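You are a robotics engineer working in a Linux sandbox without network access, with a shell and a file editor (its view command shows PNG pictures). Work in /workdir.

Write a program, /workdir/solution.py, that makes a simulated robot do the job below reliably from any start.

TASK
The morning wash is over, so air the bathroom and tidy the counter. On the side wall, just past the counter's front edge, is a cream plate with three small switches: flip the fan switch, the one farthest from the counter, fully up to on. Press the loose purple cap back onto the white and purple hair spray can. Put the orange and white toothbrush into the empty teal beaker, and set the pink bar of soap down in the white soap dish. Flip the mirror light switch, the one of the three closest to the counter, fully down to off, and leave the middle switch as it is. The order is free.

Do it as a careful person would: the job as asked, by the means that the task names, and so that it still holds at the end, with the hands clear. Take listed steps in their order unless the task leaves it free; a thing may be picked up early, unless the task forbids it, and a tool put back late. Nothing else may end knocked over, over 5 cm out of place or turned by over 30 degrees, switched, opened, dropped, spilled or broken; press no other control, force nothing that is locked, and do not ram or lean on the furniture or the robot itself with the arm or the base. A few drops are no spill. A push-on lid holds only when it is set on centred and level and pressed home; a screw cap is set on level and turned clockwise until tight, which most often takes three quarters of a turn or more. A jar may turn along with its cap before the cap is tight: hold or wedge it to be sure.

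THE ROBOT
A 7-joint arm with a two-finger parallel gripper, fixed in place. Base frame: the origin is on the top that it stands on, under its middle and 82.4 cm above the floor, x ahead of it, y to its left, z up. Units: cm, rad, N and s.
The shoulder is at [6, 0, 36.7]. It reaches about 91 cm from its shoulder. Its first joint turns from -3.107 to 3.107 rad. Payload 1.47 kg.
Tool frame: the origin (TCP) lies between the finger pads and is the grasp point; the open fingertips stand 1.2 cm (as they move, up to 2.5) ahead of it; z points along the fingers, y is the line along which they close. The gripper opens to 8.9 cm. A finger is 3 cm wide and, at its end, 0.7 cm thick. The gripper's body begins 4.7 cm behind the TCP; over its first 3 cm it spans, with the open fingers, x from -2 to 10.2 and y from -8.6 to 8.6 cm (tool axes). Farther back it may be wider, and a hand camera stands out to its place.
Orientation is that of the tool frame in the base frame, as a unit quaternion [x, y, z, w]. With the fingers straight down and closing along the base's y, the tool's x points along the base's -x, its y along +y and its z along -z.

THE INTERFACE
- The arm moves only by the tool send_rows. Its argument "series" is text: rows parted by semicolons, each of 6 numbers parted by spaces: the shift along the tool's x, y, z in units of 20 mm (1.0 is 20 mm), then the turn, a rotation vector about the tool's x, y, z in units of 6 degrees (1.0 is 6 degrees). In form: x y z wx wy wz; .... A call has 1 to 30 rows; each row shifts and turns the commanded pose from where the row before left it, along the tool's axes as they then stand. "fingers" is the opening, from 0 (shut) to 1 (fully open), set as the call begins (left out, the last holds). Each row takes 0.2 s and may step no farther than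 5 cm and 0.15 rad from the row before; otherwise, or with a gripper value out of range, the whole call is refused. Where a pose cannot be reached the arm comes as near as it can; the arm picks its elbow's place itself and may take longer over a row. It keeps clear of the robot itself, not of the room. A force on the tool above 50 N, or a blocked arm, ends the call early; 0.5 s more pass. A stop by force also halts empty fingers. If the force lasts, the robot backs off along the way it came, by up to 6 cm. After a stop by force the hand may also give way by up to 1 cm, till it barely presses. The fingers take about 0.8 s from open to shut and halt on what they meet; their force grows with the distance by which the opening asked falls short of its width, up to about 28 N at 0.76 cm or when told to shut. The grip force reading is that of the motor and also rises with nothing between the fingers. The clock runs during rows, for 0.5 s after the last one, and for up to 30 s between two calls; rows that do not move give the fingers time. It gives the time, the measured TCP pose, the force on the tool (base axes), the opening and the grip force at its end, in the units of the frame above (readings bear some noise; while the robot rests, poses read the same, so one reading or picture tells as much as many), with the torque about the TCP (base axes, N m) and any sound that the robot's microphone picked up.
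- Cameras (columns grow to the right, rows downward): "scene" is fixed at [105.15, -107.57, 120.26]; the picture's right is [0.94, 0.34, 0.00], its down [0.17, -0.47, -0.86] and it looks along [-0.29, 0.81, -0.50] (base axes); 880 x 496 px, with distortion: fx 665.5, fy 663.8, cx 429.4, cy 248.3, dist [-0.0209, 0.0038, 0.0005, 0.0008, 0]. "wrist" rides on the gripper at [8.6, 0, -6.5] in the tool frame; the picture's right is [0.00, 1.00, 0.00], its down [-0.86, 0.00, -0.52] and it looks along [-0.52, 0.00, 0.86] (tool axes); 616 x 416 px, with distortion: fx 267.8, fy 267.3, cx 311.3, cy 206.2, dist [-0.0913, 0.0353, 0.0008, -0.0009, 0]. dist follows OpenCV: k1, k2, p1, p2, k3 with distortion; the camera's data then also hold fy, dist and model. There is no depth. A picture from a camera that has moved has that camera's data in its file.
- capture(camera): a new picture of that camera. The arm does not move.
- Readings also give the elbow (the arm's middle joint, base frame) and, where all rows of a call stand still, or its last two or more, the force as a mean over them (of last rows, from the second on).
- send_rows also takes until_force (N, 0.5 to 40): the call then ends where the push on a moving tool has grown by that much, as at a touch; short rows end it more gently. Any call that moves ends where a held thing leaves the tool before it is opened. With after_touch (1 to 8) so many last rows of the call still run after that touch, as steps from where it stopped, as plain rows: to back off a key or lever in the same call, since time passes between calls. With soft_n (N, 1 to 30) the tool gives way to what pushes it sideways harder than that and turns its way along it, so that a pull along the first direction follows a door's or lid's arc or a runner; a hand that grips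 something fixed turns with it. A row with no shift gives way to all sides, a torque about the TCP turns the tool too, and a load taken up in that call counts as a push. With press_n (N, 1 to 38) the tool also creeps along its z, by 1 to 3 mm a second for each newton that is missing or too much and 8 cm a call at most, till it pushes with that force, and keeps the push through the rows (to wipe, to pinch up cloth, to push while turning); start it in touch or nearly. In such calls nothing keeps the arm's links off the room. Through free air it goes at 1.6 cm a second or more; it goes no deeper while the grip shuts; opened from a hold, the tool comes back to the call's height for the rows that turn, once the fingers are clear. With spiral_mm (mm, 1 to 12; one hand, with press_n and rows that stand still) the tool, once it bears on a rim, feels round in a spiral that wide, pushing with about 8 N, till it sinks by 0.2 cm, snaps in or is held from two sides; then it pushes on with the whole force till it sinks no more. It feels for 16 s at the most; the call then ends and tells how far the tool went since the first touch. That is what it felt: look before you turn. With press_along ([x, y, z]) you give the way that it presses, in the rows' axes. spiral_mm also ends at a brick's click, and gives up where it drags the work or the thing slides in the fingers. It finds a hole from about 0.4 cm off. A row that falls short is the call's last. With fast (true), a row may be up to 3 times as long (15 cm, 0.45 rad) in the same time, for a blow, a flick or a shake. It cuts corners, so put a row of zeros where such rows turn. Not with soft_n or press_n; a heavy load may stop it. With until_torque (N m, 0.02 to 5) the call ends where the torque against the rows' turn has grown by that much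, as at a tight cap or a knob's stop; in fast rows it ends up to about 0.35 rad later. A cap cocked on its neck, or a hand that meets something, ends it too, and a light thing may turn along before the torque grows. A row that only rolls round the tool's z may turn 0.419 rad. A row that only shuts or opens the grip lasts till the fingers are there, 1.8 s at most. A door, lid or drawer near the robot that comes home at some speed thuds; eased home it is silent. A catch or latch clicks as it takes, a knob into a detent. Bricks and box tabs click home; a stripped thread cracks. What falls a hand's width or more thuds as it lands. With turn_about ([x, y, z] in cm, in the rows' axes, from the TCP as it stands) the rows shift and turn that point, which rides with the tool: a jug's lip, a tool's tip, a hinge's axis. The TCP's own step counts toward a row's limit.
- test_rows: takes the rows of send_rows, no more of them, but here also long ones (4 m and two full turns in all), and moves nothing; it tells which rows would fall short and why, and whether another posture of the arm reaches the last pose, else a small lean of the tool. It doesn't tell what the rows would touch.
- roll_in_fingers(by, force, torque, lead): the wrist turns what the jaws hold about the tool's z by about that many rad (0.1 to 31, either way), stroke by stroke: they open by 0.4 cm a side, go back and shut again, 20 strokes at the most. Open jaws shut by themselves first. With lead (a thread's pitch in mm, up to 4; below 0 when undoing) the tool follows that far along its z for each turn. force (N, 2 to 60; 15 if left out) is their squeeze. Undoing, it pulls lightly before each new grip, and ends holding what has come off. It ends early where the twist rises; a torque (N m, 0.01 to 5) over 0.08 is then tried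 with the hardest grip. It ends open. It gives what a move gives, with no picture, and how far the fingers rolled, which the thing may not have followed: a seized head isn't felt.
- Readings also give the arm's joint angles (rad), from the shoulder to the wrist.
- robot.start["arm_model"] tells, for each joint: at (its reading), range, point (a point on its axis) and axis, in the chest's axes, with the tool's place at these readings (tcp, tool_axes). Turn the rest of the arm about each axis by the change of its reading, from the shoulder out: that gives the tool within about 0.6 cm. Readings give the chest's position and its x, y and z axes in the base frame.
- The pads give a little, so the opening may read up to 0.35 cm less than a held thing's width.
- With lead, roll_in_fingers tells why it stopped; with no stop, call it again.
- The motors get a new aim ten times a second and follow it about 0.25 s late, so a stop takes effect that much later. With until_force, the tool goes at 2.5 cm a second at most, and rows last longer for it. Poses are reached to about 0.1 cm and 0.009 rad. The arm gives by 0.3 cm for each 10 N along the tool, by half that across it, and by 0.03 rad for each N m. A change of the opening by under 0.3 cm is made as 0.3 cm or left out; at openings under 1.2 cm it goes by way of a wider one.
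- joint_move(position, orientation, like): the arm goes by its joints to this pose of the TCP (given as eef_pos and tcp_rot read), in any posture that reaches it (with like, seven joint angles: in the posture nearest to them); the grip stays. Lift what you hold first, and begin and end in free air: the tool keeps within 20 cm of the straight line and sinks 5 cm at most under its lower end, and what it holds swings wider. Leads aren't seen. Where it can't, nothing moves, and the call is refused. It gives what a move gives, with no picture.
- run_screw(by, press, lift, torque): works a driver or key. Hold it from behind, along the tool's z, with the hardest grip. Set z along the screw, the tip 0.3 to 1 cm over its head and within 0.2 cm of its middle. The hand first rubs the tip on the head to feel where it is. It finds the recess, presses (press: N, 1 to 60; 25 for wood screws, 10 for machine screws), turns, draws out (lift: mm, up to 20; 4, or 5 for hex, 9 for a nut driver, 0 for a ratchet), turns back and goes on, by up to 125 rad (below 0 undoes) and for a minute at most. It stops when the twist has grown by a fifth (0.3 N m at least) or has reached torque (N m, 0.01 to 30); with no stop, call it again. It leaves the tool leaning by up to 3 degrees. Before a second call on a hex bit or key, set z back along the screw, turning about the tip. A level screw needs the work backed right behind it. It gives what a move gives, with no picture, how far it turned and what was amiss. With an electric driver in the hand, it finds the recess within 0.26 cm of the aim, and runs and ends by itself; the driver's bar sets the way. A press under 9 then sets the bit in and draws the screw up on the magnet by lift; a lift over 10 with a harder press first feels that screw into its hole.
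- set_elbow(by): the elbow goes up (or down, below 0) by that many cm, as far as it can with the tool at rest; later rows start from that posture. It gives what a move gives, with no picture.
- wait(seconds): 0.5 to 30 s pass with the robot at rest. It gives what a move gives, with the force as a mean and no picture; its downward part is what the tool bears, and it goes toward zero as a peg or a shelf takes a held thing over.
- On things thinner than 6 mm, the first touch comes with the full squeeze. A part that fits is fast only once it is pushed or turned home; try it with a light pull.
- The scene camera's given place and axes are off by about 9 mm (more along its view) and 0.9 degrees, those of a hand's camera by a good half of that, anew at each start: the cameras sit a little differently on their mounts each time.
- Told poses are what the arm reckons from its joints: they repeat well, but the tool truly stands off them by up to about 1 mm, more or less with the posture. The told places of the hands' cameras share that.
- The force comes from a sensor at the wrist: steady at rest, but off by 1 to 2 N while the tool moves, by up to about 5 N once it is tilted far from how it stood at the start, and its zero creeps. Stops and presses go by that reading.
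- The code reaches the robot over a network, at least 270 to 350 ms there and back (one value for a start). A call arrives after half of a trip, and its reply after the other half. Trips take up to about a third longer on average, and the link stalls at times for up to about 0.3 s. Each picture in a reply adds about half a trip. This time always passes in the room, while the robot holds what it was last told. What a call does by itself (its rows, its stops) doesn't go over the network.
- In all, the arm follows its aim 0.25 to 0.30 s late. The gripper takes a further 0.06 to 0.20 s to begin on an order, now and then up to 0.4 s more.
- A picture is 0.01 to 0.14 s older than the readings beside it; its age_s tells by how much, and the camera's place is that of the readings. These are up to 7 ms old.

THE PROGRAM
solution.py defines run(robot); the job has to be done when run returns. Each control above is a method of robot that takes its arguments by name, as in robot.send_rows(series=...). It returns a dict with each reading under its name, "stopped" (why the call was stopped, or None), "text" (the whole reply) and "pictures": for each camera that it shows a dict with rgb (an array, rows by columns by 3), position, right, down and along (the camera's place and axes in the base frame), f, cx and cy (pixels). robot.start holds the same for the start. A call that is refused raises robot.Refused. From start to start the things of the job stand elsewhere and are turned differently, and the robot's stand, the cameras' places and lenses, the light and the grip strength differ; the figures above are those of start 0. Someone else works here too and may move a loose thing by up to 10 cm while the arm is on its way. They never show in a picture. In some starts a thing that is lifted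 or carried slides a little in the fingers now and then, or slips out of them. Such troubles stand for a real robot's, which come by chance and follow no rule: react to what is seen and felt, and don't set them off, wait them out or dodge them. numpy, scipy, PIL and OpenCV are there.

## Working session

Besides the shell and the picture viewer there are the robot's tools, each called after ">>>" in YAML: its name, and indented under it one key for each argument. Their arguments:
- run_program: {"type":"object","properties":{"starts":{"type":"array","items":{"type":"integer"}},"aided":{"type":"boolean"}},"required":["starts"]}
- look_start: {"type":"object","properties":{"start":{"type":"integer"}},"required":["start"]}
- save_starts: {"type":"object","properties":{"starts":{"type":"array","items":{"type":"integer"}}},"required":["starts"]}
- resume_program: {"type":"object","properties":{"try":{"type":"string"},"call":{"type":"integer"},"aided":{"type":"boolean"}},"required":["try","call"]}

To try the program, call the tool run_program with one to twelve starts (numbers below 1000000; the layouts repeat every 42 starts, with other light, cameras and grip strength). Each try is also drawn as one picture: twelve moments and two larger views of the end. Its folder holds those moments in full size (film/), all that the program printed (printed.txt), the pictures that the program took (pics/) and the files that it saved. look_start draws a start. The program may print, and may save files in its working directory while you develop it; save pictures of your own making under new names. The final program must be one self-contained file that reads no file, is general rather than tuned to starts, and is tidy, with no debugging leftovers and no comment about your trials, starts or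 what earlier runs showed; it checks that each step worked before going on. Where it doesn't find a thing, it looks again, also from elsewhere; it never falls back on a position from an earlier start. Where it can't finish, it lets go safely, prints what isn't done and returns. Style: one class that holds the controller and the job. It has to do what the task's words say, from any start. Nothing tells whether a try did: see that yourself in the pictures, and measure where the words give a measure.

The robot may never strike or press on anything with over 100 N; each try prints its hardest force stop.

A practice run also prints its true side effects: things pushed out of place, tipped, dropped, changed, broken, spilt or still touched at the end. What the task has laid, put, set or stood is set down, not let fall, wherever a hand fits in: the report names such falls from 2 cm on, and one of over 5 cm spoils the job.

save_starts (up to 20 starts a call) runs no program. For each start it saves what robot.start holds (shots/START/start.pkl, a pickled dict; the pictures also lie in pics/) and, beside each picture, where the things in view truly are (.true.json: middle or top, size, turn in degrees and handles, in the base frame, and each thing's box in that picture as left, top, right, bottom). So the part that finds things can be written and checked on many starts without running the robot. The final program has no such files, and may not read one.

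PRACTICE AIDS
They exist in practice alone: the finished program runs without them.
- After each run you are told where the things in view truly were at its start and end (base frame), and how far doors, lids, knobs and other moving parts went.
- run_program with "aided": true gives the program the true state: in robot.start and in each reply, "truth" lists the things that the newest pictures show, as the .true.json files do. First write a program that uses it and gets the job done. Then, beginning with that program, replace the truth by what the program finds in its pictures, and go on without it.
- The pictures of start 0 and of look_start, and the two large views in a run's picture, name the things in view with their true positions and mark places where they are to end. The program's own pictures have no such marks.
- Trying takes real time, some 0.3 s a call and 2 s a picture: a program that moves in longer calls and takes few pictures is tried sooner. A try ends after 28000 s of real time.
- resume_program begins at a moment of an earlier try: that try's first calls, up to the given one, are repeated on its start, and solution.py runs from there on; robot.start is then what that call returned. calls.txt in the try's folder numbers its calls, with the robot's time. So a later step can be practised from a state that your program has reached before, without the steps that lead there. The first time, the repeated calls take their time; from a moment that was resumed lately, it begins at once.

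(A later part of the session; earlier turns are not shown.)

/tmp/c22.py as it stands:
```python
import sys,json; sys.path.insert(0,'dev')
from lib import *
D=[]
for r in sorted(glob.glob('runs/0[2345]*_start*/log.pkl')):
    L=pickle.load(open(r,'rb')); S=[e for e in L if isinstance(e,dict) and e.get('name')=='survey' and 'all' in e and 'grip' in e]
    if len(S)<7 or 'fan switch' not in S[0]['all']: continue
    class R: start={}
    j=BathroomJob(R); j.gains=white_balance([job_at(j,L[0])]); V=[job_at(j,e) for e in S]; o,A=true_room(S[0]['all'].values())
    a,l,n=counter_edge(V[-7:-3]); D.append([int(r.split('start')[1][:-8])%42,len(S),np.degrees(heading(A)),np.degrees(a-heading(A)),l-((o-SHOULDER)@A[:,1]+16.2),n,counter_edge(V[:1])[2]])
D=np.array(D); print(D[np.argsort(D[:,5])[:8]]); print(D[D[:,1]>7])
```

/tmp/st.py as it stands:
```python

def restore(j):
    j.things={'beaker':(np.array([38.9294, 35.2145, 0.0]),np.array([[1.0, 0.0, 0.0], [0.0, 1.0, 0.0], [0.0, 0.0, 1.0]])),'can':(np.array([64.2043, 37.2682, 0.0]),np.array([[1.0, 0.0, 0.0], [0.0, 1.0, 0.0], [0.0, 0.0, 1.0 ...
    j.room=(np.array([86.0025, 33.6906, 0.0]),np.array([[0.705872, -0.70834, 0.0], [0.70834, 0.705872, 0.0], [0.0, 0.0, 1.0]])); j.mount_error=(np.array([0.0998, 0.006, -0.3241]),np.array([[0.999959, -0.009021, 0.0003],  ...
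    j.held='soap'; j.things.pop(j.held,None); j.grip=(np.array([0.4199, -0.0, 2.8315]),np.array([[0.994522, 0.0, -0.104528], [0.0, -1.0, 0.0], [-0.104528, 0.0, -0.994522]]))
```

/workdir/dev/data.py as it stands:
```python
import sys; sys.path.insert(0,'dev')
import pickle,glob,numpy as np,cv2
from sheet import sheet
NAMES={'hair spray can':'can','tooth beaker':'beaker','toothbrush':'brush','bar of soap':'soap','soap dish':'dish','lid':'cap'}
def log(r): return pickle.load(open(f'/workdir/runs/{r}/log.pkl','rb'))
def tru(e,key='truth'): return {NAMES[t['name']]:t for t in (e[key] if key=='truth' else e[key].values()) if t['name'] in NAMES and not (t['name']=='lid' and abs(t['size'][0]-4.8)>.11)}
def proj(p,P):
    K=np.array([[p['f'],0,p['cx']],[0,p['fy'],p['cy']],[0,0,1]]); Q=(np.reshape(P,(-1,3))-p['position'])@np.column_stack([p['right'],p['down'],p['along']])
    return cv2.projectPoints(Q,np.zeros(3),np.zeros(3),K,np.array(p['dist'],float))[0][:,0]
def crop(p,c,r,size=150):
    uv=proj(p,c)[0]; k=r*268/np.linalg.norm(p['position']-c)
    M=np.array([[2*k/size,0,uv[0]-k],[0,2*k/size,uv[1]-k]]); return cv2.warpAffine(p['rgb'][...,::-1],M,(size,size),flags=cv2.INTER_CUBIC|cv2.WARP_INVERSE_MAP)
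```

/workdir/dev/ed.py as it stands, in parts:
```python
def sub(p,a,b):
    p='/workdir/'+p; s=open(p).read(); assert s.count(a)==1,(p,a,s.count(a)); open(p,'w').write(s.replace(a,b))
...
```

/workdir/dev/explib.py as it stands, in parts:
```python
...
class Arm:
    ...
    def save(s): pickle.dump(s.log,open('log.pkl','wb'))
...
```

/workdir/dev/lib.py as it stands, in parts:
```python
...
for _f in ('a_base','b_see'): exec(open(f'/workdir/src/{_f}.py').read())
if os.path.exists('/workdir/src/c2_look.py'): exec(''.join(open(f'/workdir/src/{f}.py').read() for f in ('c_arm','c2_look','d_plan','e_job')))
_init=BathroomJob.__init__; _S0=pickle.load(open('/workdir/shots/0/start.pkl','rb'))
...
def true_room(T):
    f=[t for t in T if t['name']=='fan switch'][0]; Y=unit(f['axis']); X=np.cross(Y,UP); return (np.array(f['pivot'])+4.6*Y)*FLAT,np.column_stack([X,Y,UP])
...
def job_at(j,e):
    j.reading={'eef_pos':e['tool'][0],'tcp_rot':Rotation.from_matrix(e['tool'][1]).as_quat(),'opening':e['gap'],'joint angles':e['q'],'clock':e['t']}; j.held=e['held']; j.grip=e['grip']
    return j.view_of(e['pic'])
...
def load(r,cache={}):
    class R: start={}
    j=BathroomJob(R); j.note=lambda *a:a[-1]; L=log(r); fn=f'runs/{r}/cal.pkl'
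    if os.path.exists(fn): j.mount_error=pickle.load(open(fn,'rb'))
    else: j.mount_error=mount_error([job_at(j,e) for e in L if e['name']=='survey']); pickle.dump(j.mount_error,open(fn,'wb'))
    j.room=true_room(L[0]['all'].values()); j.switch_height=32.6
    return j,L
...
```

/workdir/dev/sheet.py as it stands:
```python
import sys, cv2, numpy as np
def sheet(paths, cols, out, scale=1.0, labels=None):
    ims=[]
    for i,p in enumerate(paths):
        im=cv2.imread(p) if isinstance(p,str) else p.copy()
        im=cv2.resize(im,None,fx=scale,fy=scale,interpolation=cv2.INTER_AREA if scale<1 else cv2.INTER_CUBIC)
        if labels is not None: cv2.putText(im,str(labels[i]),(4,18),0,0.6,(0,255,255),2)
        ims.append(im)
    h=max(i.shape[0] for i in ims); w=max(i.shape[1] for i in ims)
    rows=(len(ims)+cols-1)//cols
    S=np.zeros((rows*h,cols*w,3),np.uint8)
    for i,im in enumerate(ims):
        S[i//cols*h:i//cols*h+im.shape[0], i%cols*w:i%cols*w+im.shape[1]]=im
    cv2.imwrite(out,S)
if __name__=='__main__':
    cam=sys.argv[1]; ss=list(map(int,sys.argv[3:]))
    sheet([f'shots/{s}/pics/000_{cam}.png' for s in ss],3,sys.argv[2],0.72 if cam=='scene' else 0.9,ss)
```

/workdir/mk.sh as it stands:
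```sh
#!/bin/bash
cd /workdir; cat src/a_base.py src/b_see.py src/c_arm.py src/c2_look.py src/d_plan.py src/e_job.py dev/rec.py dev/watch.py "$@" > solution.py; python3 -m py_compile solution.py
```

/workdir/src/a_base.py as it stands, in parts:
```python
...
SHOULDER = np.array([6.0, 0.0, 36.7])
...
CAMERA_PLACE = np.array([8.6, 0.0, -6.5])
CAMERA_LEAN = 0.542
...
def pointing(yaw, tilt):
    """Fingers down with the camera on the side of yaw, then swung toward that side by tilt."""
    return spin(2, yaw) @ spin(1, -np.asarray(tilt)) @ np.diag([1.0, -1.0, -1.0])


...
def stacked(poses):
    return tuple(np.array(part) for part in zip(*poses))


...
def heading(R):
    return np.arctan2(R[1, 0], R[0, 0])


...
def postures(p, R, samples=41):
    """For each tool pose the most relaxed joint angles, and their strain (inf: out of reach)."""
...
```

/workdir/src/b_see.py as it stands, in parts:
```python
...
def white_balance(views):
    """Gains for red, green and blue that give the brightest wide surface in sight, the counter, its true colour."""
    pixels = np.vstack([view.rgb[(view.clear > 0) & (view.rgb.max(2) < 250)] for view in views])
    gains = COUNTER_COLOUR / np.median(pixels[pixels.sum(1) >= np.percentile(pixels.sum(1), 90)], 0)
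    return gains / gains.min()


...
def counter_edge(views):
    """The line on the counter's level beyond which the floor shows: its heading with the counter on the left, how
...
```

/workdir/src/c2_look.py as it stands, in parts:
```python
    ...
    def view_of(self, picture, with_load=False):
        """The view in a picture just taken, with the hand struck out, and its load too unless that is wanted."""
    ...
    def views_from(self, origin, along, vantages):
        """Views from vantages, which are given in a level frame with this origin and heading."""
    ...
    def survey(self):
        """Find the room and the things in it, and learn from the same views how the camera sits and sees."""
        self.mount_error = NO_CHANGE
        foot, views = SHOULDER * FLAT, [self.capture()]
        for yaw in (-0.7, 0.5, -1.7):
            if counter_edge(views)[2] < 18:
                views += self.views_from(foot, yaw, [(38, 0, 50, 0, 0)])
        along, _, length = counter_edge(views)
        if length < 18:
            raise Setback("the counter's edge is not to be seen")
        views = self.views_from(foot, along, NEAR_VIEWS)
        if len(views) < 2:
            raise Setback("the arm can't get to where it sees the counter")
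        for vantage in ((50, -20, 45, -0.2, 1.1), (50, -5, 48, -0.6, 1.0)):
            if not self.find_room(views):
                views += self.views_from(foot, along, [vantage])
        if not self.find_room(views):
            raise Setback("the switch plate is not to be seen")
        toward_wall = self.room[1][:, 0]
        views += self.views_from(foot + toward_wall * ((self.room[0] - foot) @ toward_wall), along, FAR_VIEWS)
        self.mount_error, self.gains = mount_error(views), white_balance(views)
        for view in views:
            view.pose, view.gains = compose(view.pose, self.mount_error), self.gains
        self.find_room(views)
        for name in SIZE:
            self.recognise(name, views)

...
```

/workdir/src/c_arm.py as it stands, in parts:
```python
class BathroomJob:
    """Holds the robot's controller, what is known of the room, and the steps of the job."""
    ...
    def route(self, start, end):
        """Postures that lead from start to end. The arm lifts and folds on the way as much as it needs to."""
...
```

```bash
cd /workdir && cat > /tmp/c23.py <<'E'
import sys,json; sys.path.insert(0,'dev')
from lib import *
L=pickle.load(open('runs/052_start3074/log.pkl','rb'))
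E=[e for e in L if isinstance(e,dict) and 'pic' in e]
class R: start={}
j=BathroomJob(R); j.gains=white_balance([job_at(j,E[0])]); V=[job_at(j,e) for e in E]
print(j.gains)
for e,v in zip(E,V): print(e['name'],e['t'],v.pose[0],v.pose[1][:,2],counter_edge([v]), e['q'])
print([k for k in E[0]['all']])
o,A=true_room(E[0]['all'].values()); print(o,np.degrees(heading(A)),((o-SHOULDER)@A[:,1]+16.2))
E
python3 /tmp/c23.py; cat runs/052_start3074/calls.txt | cut -c1-200; cat runs/052_start3074/printed.txt; cat src/c_arm.py
```

```text
[1.   1.02 1.05]
start 0.0 [29.89 25.64 61.67] [ 0.52 -0.   -0.86] (np.float64(0.017453292519943334), np.float64(-17.25), np.float64(12.833312523423274)) [0.583, -0.131, 0.077, 1.534, 0.009, 1.74, -2.482]
survey 8.0 [39.4  18.28 50.04] [-0. -0. -1.] (np.float64(0.015707963267949), np.float64(-15.5), np.float64(8.727106500457664)) [0.499, -0.927, 0.0, 2.756, 0.0, 0.773, 0.0]
survey 16.8 [  1.12 -37.77  50.01] [-0.  0. -1.] (np.float64(-0.7487462491055674), np.float64(-29.5), np.float64(16.00230309917504)) [-1.672, -0.929, -0.023, 2.758, -0.033, 0.771, 0.023]
start 16.8 [  1.12 -37.77  50.01] [-0.  0. -1.] (np.float64(-0.7487462491055674), np.float64(-29.5), np.float64(16.11425617764448)) [-1.672, -0.929, -0.023, 2.758, -0.033, 0.771, 0.023]
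survey 28.1 [39.35 18.2  50.03] [-0. -0. -1.] (np.float64(0.015707963267949), np.float64(-15.5), np.float64(9.134626686841385)) [0.501, -0.932, 0.0, 2.759, -0.003, 0.773, 0.005]
survey 36.9 [  1.1  -37.82  50.08] [ 0.  0. -1.] (np.float64(-0.7487462491055674), np.float64(-29.5), np.float64(15.881857090608479)) [-1.676, -0.927, -0.021, 2.754, -0.03, 0.773, 0.021]
['fan switch', 'hair spray can', 'toothbrush', 'tooth beaker', 'bar of soap', 'soap dish', 'mirror light switch', 'refill cap']
[ 84.6 -32.    0. ] 0.0 -15.8
1 0.2 s capture
2 2.6 s joint_move
3 4.7 s joint_move
4 6.6 s joint_move
5 8.0 s wait
6 8.4 s capture
7 10.3 s joint_move
8 12.0 s joint_move
9 13.7 s joint_move
10 15.5 s joint_move
11 16.8 s wait
12 17.2 s capture
13 17.8 s capture
14 20.0 s joint_move
15 22.4 s joint_move
16 24.2 s joint_move
17 26.7 s joint_move
18 28.1 s wait
19 28.5 s capture
20 30.4 s joint_move
21 32.1 s joint_move
22 33.7 s joint_move
23 35.5 s joint_move
24 36.9 s wait
25 37.2 s capture
17 SETBACK the counter's edge is not to be seen
37 SETBACK the counter's edge is not to be seen
Not done: the mirror light is not switched off: the counter's edge is not to be seen.
Not done: the fan is not switched on: the counter's edge is not to be seen.
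Not done: the soap is not in its dish: the counter's edge is not to be seen.
Not done: the cap is not on the can: the counter's edge is not to be seen.
Not done: the toothbrush is not in the beaker: the counter's edge is not to be seen.


class BathroomJob:
    """Holds the robot's controller, what is known of the room, and the steps of the job."""

    def __init__(self, robot):
        self.robot = robot
        self.reading = robot.start
        self.mount_error = NO_CHANGE
        self.gains = white_balance([new_view(robot.start["pictures"]["wrist"])])
        self.room = None
        self.switch_height = SWITCH_HEIGHT
        self.things = {}
        self.last_seen = {}
        self.false_alarms = dict.fromkeys(SIZE, 0)
        self.lost = set()
        self.stowed = set()
        self.cap_locked = False
        self.origins = {}
        self.balked = []
        self.held = None
        self.grip = None

    # ---- The arm ----

    @property
    def tool(self):
        return np.array(self.reading["eef_pos"]), Rotation.from_quat(self.reading["tcp_rot"]).as_matrix()

    @property
    def joints(self):
        return np.array(self.reading["joint angles"])

    @property
    def gap(self):
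        return self.reading["opening"]

    def command(self, control, **arguments):
        """Give the robot an order; tells whether it was stopped. Notices a held thing that is gone."""
        try:
            self.reading = getattr(self.robot, control)(**arguments)
        except self.robot.Refused as refusal:
            raise Refusal(f"the robot refused a move ({refusal})") from None
        name = self.held
        if name and not HELD_GAP[name][0] < self.gap < HELD_GAP[name][1]:
            self.held = None
            self.forget(name, self.tool[0])
            raise Setback(f"the {name} slipped out of the fingers")
        return bool(self.reading["stopped"])

    def rest(self, seconds=0.5):
        """Let the arm settle; gives the mean force on the tool."""
        self.command("wait", seconds=seconds)
        return np.array(self.reading["ft_force"])

    def set_gap(self, gap):
        self.command("send_rows", series="0 0 0 0 0 0", fingers=float(np.clip(gap / FULL_GAP, 0, 1)))
        self.rest()

    def glide(self, *poses, pace=1.5, touch=None, **options):
        """Go straight through the poses, by pace cm a row; tells whether a force stopped the tool."""
        rows, (p0, R0) = [], self.tool
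        for p, R in poses:
            turn = turn_between(R0, R)
            count = max(1, int(np.ceil(max(np.linalg.norm(p - p0) / pace, np.linalg.norm(turn) / 0.07))))
            for i in range(count):
                shift = (R0 @ turned(turn * i / count)).T @ (p - p0) / count
                rows.append(" ".join(f"{v:.4f}" for v in np.r_[shift / 2, turn / count / np.radians(6)]))
            p0, R0 = p, R
        if touch:
            options["until_force"] = touch
        stopped = any(self.command("send_rows", series="; ".join(rows[i:i + 30]), **options)
                      for i in range(0, len(rows), 30))
        self.rest()
        return stopped

    def bear_down(self, *poses):
        """Press lightly downward while going through the poses; gives the force on the tool at the end."""
        self.glide(*poses, pace=0.4, press_n=5.5, press_along=(-self.tool[1][2]).tolist())
        return self.rest(1.0)

    def is_at(self, pose, slack):
        p, R = self.tool
        return np.linalg.norm(p - pose[0]) < slack and np.linalg.norm(turn_between(R, pose[1])) < slack / 8

    def move(self, *poses, pace=0.5, touch=6):
        """Go through the poses without touching anything, and make sure that the last one is reached."""
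        stopped = self.glide(*poses, pace=pace, touch=touch)
        if not stopped and not self.is_at(poses[-1], 0.15) and self.is_at(poses[-1], 2.0):
            stopped = self.glide(poses[-1], pace=pace, touch=touch)
        if stopped or not self.is_at(poses[-1], 0.5):
            self.balked.append(poses[-1])
            raise Setback("the hand met something on its way" if stopped else "the arm fell short of its aim")

    def swing(self, q, halvings=4):
        """Go by the joints to these joint angles. A step that is refused is made in two halves."""
        p, R = arm_at(q)[:2]
        try:
            if self.command("joint_move", position=p.tolist(), orientation=Rotation.from_matrix(R).as_quat().tolist(),
                            like=q.tolist()):
                raise Setback("the arm was stopped on its way")
        except Refusal:
            if not halvings:
                raise
            self.swing((self.joints + q) / 2, halvings - 1)
            self.swing(q, halvings - 1)

    def moving_balls(self):
        """Balls that fill the hand and what it holds, in the tool frame."""
        balls = [finger_balls(self.gap), hand_balls(self.gap)]
        if self.held:
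            load = thing_balls(self.held)
            balls.append(np.c_[self.grip[0] + load[:, :3] @ self.grip[1].T, load[:, 3]])
        return np.vstack(balls)

    def rise(self):
        """Go straight up till the hand and its load are above all that stands on the counter."""
        (p, R), balls = self.tool, self.moving_balls()
        lift = CRUISE - (p[2] + balls[:, :3] @ R[2] - balls[:, 3]).min()
        if lift > 3:
            self.glide(raised(self.tool, 3), pace=0.5, touch=15)
        if lift > 1.5:
            self.glide(raised((p, R), lift))

    def travel(self, goal):
        """Bring the tool, with whatever it holds, to a pose in free air, and the arm into a relaxed posture."""
        end, strain = postures(*stacked([goal]), 121)
        if not np.isfinite(strain[0]):
            raise Setback("a pose is out of reach")
        self.rise()
        self.balked.append(goal)
        for q in self.route(self.joints, end[0]):
            self.swing(q)
        self.balked.pop()
        self.rest()

    def route(self, start, end):
        """Postures that lead from start to end. The arm lifts and folds on the way as much as it needs to."""
        t = np.linspace(0, 1, 25)[:, None]
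        balls, best = self.moving_balls(), (-np.inf, None)
        detours = zip(*grid((0, 0.1, 0.2, 0.35, 0.5, 0.8, -0.25, -0.5, -0.8), (0, 0.2, 0.5, -0.3, -0.7)))
        for lift, fold in sorted(detours, key=lambda detour: np.abs(detour).sum()):
            q = start + t * (end - start) + np.sin(np.pi * t) * [0, -lift, 0, fold, 0, 0, 0]
            q = np.clip(q, LIMITS[:, 0], LIMITS[:, 1])
            p, R = arm_at(q)[:2]
            height = (p[:, None, 2] + R[:, 2] @ balls[:, :3].T - balls[:, 3]).min(1)
            room = np.min([self.clearance(p, R, balls, self.things), self.arm_clearance(q, {}),
                           height - CRUISE + 5], 0)
            if room.min() > best[0]:
                steps = max(1 + int(abs(end - start).max() / 1.2), 4 if lift or fold else 1)
                best = room.min(), q[np.linspace(0, 24, steps + 1).astype(int)[1:]]
            if room.min() > min(3.0, room[0] - 0.3, room[-1] - 0.3):
                break
        if best[0] < min(0.5, room[0] - 0.3):
            raise Setback("there is no free way for the arm")
        return best[1]

    # ---- Room to move ----

    def others(self, *names):
        return {name: pose for name, pose in self.things.items() if name not in names}

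    def distance(self, points, things):
        """How far points are from the robot's own base, from the fixtures and from the given things."""
        found = [box_distance(points, *STAND), post_distance(points, SHOULDER, 7, 42),
                 post_distance(points, MAST, 5, 120)]
        if self.room is not None:
            in_room = (points - self.room[0]) @ self.room[1]
            found += [box_distance(in_room, *box) for box in KEEP_OUT]
        for name, (p, R) in things.items():
            length, width, height = SIZE[name]
            if name in ROUND and is_upright((p, R)):
                found.append(post_distance(points, p, width, p[2] + height))
            else:
                found.append(box_distance((points - p) @ R, (-length, -width, 0), (length, width, height)))
        return np.min(found, 0)

    def clearance(self, p, R, balls, things, floor=True):
        """For each pose, the room that balls riding on it have."""
        points = p[:, None] + balls[:, :3] @ R.transpose(0, 2, 1)
        room = self.distance(points, things)
        return ((np.minimum(room, points[..., 2]) if floor else room) - balls[:, 3]).min(1)

    def arm_clearance(self, q, things):
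        """For each posture, the room that wrist, forearm and elbow have."""
        elbow, wrist = arm_at(q)[2:]
        forearm = wrist[:, None] + np.linspace(0, 1, 6)[:, None] * (elbow - wrist)[:, None]
        return np.minimum(self.distance(forearm, things), forearm[..., 2]).min(1) - 5.5

    def effort(self, poses, gap, things, lift):
        """How hard it is to come straight down to each tool pose from lift above it; inf where it can't be done."""
        room = np.minimum(self.clearance(*poses, hand_balls(gap), things),
                          self.clearance(*poses, finger_balls(gap), things, floor=False))
        cost, ok = np.full(len(room), np.inf), room > 0.4
        if ok.any():
            p, R = picked(poses, ok)
            (low, strain), (high, strain_high) = postures(p, R), postures(p + lift * UP, R)
            room = np.min([room[ok], self.arm_clearance(low, things), self.arm_clearance(high, things)], 0)
            total = (np.maximum(strain, strain_high) + 2 * np.clip(abs(high - low).max(1) - 1.1, 0, 9)
                     + 1.5 * np.clip(2.2 - room, 0, 9) ** 2)
            for p0, R0 in self.balked:
                total += (np.linalg.norm((p - p0) * FLAT, axis=1) < 2.5) * np.where((R * R0).sum((1, 2)) > 2.9, 6, 3)
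            cost[ok] = np.where(room > 0.4, total, np.inf)
        return cost
```

```bash
cd /workdir && cat > /tmp/c24.py <<'E'
import sys,json; sys.path.insert(0,'dev')
from lib import *
D=[]
def one(no,s,T):
    class R: start=s
    j=BathroomJob(R); v=j.view_of(s['pictures']['wrist'])
    try: o,A=true_room(T)
    except Exception as e: return
    a,l,n=counter_edge([v]); D.append([no,no%42,np.degrees(heading(A)),((o-SHOULDER)@A[:,1]+16.2),(o-SHOULDER)@A[:,0],np.degrees(a-heading(A)),l-((o-SHOULDER)@A[:,1]+16.2),n,*((v.pose[0]-o)@A)])
for d in sorted(glob.glob('shots/*'),key=lambda d:int(d[6:])):
    s=pickle.load(open(d+'/start.pkl','rb'))
    T=json.load(open(d+'/pics/000_scene.true.json')); T=T if isinstance(T,list) else T.get('things',T)
    one(int(d[6:]),s,T)
D=np.array(D); np.save('/tmp/c24.npy',D)
print(len(D)); print(D[np.argsort(D[:,7])[:14]])
for q in(0,5,50,95,100): print(np.percentile(D,q,axis=0))
print(sorted({(int(d[1]),round(d[2]),round(d[3]),round(d[4])) for d in D}))
E
python3 /tmp/c24.py
```

```text
160
[[  57.     15.    -45.    -20.     80.4   106.2    11.5     6.62  -57.78   47.1    61.47]
 [2055.     39.    -45.    -25.02   80.33  102.9   -11.23    8.41  -52.75   43.44   59.32]
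 [2024.      8.      0.    -15.8    78.6    -1.1     0.3    21.06  -58.53   22.11   68.41]
 [2084.     26.     45.    -21.56   70.36   -1.6     0.06   21.19  -57.35   26.11   61.02]
 [2031.     15.    -45.    -20.     80.4    -0.2    -0.75   21.65  -54.98   21.12   65.76]
 [2083.     25.      0.    -15.8    88.6     1.     -0.95   22.2   -68.63   56.73   60.44]
 [  29.     29.      0.    -25.8    68.6     0.8    -0.95   22.38  -50.38   27.14   63.08]
 [  12.     12.      0.    -15.8    88.6     0.3    -0.2    22.39  -64.     56.57   62.44]
 [   8.      8.      0.    -15.8    78.6    -1.2    -0.45   22.56  -53.58   16.64   66.93]
 [  43.      1.      0.    -15.8    88.6    -0.6     0.3    22.59  -57.67   18.75   59.37]
 [  20.     20.     45.    -11.59   80.33   -0.5     0.59   22.95  -52.46   57.83   63.4 ]
 [2003.     29.      0.    -25.8    68.6    -0.8    -2.45   23.01  -48.42    8.46   62.38]
 [  26.     26.     45.    -21.56   70.36   -1.      0.56   23.02  -59.34   13.45   61.44]
 [2028.     12.      0.    -15.8    88.6    -0.7    -0.45   23.15  -70.28   54.82   58.61]]
[  0.     0.   -45.   -25.8   68.6   -1.6  -11.45   6.62 -79.9   -6.71  58.18]
[  7.95   1.95  -2.25 -21.73  75.13  -0.9   -6.95  22.55 -75.41   2.96  58.75]
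[2019.5    20.     45.    -15.8    85.35   -0.1    -0.45   29.7   -62.21   31.69   64.16]
[2091.05   39.05   45.    -11.51   90.37    0.41    0.59   39.65  -46.19   56.58   68.87]
[2099.     41.     45.    -11.51   90.37  106.2    11.5    42.23  -38.44   63.96   69.13]
[(0, 45, -12, 90), (1, 0, -16, 89), (2, 0, -16, 89), (3, 45, -12, 85), (4, 0, -16, 84), (5, 45, -17, 80), (6, 45, -12, 75), (7, 45, -12, 90), (8, 0, -16, 79), (9, 0, -16, 84), (10, 45, -17, 75), (11, 45, -12, 90), (12, 0, -16, 89), (13, 45, -12, 85), (14, 45, -12, 90), (15, -45, -20, 80), (16, 45, -17, 80), (17, 0, -16, 89), (18, 0, -16, 89), (19, 0, -16, 89), (20, 45, -12, 80), (21, 0, -16, 89), (22, 45, -12, 90), (23, 45, -12, 80), (24, 45, -12, 80), (25, 0, -16, 89), (26, 45, -22, 70), (27, 0, -16, 79), (28, 45, -17, 80), (29, 0, -26, 69), (30, 0, -16, 79), (31, 0, -16, 89), (32, 45, -12, 80), (33, 45, -12, 90), (34, 45, -12, 90), (35, 45, -17, 80), (36, 0, -16, 89), (37, 45, -12, 90), (38, 0, -16, 89), (39, -45, -25, 80), (40, 45, -12, 90), (41, 45, -12, 85)]
```

```bash
cd /workdir && cat dev/ed.py && python3 - <<'E'
import sys; sys.path.insert(0,'dev')
from ed import sub
sub('src/c2_look.py','''        for yaw in (-0.7, 0.5, -1.7):
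            if counter_edge(views)[2] < 18:
                views += self.views_from(foot, yaw, [(38, 0, 50, 0, 0)])
''','''        p, R = self.tool
        for roll in (np.pi, np.pi / 2, -np.pi / 2):
            if counter_edge(views)[2] < 18:
                views += self.views_from(p, heading(R) + roll, [(*abs(CAMERA_PLACE), 0, -CAMERA_LEAN)])
''')
E
cat > /tmp/c25.py <<'E'
import sys,json; sys.path.insert(0,'dev')
from lib import *
bad=0; rots=set()
for d in sorted(glob.glob('shots/*'),key=lambda d:int(d[6:])):
    s=pickle.load(open(d+'/start.pkl','rb'))
    class R: start=s
    j=BathroomJob(R); p,Rm=j.tool; q=j.joints; rots.add(tuple(np.round(s['tcp_rot'],1)))
    out=[]
    for roll in (np.pi,np.pi/2,-np.pi/2):
        G=pointing(heading(Rm)+roll,0); end,strain=postures(*stacked([(p,G)]),121)
        try:
            assert np.isfinite(strain[0]); r=j.route(q,end[0]); q=end[0]; out.append(len(r))
        except (Setback,AssertionError) as e: out.append(str(e) or 'reach')
    if any(isinstance(o,str) for o in out): bad+=1; print(d,p,out)
print(bad,rots)
E
python3 /tmp/c25.py; python3 /tmp/c22.py
```

```text
def sub(p,a,b):
    p='/workdir/'+p; s=open(p).read(); assert s.count(a)==1,(p,a,s.count(a)); open(p,'w').write(s.replace(a,b))
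def between(p,a,b,new):
    p='/workdir/'+p; s=open(p).read(); i=s.index(a); k=s.index(b,i); open(p,'w').write(s[:i]+new+s[k:])
shots/6 [ 6.64 31.35 60.77] [3, 'there is no free way for the arm', 2]
shots/2027 [ 7.13 38.5  57.59] [3, 'there is no free way for the arm', 2]
shots/2029 [ 7.35 44.02 53.16] [3, 'there is no free way for the arm', 2]
shots/2030 [10.81 40.44 57.77] [3, 'there is no free way for the arm', 2]
shots/2038 [ 6.89 38.54 55.3 ] [3, 'there is no free way for the arm', 2]
shots/2065 [ 8.93 45.46 54.2 ] [3, 'there is no free way for the arm', 2]
shots/2098 [ 8.27 38.28 60.01] [3, 'there is no free way for the arm', 2]
7 {(np.float64(0.0), np.float64(1.0), np.float64(0.0), np.float64(0.0))}
[[29.    7.    0.    1.4   0.3  28.87 23.59]
 [ 6.    7.   45.    0.   -0.41 29.48 30.55]
 [ 6.    7.   45.    0.   -0.41 30.06 30.45]
 [ 8.    7.    0.   -1.1   1.3  35.3  24.23]
 [26.    7.   45.    0.1   0.56 35.83 29.4 ]
 [ 6.    7.   45.   -0.6   0.84 35.84 30.81]
 [35.    7.   45.   -0.6   0.79 35.92 24.56]
 [35.    7.   45.    0.    0.29 36.35 24.38]]
[[ 15.     8.   -45.    -0.9    1.    46.78  32.41]
 [ 38.     8.     0.    -0.6    1.05  40.58  15.73]
 [  4.     8.     0.    -0.5    0.55  42.85  11.72]]
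```

```bash
cd /workdir; Q=1 python3 dev/st.py 052 | cut -c1-220; ./mk.sh; python3 dev/strip.py /tmp/final.py
```

```text
3067 186 MOVED soap 8@6; 186 soap gone; lay_down:cap; 446 cap slip; 451 MOVED cap 36@23; 451 TILT cap 180; lay_down:cap; 584 TILT cap 90; lay_down:cap
3069 refused2
3073 lay_down:brush
3074 17 counter's edge is not to be seen
3082 176 MOVED soap 8@6; 176 soap gone; push:soap; 240 MOVED soap 5@23; 240 TILT soap 11
3086 push:soap; 212 MOVED soap 4@23
3089 170 MOVED soap 9@5; 170 soap gone; rim1.59
1462 lines; long: [(1244, 122)]
```

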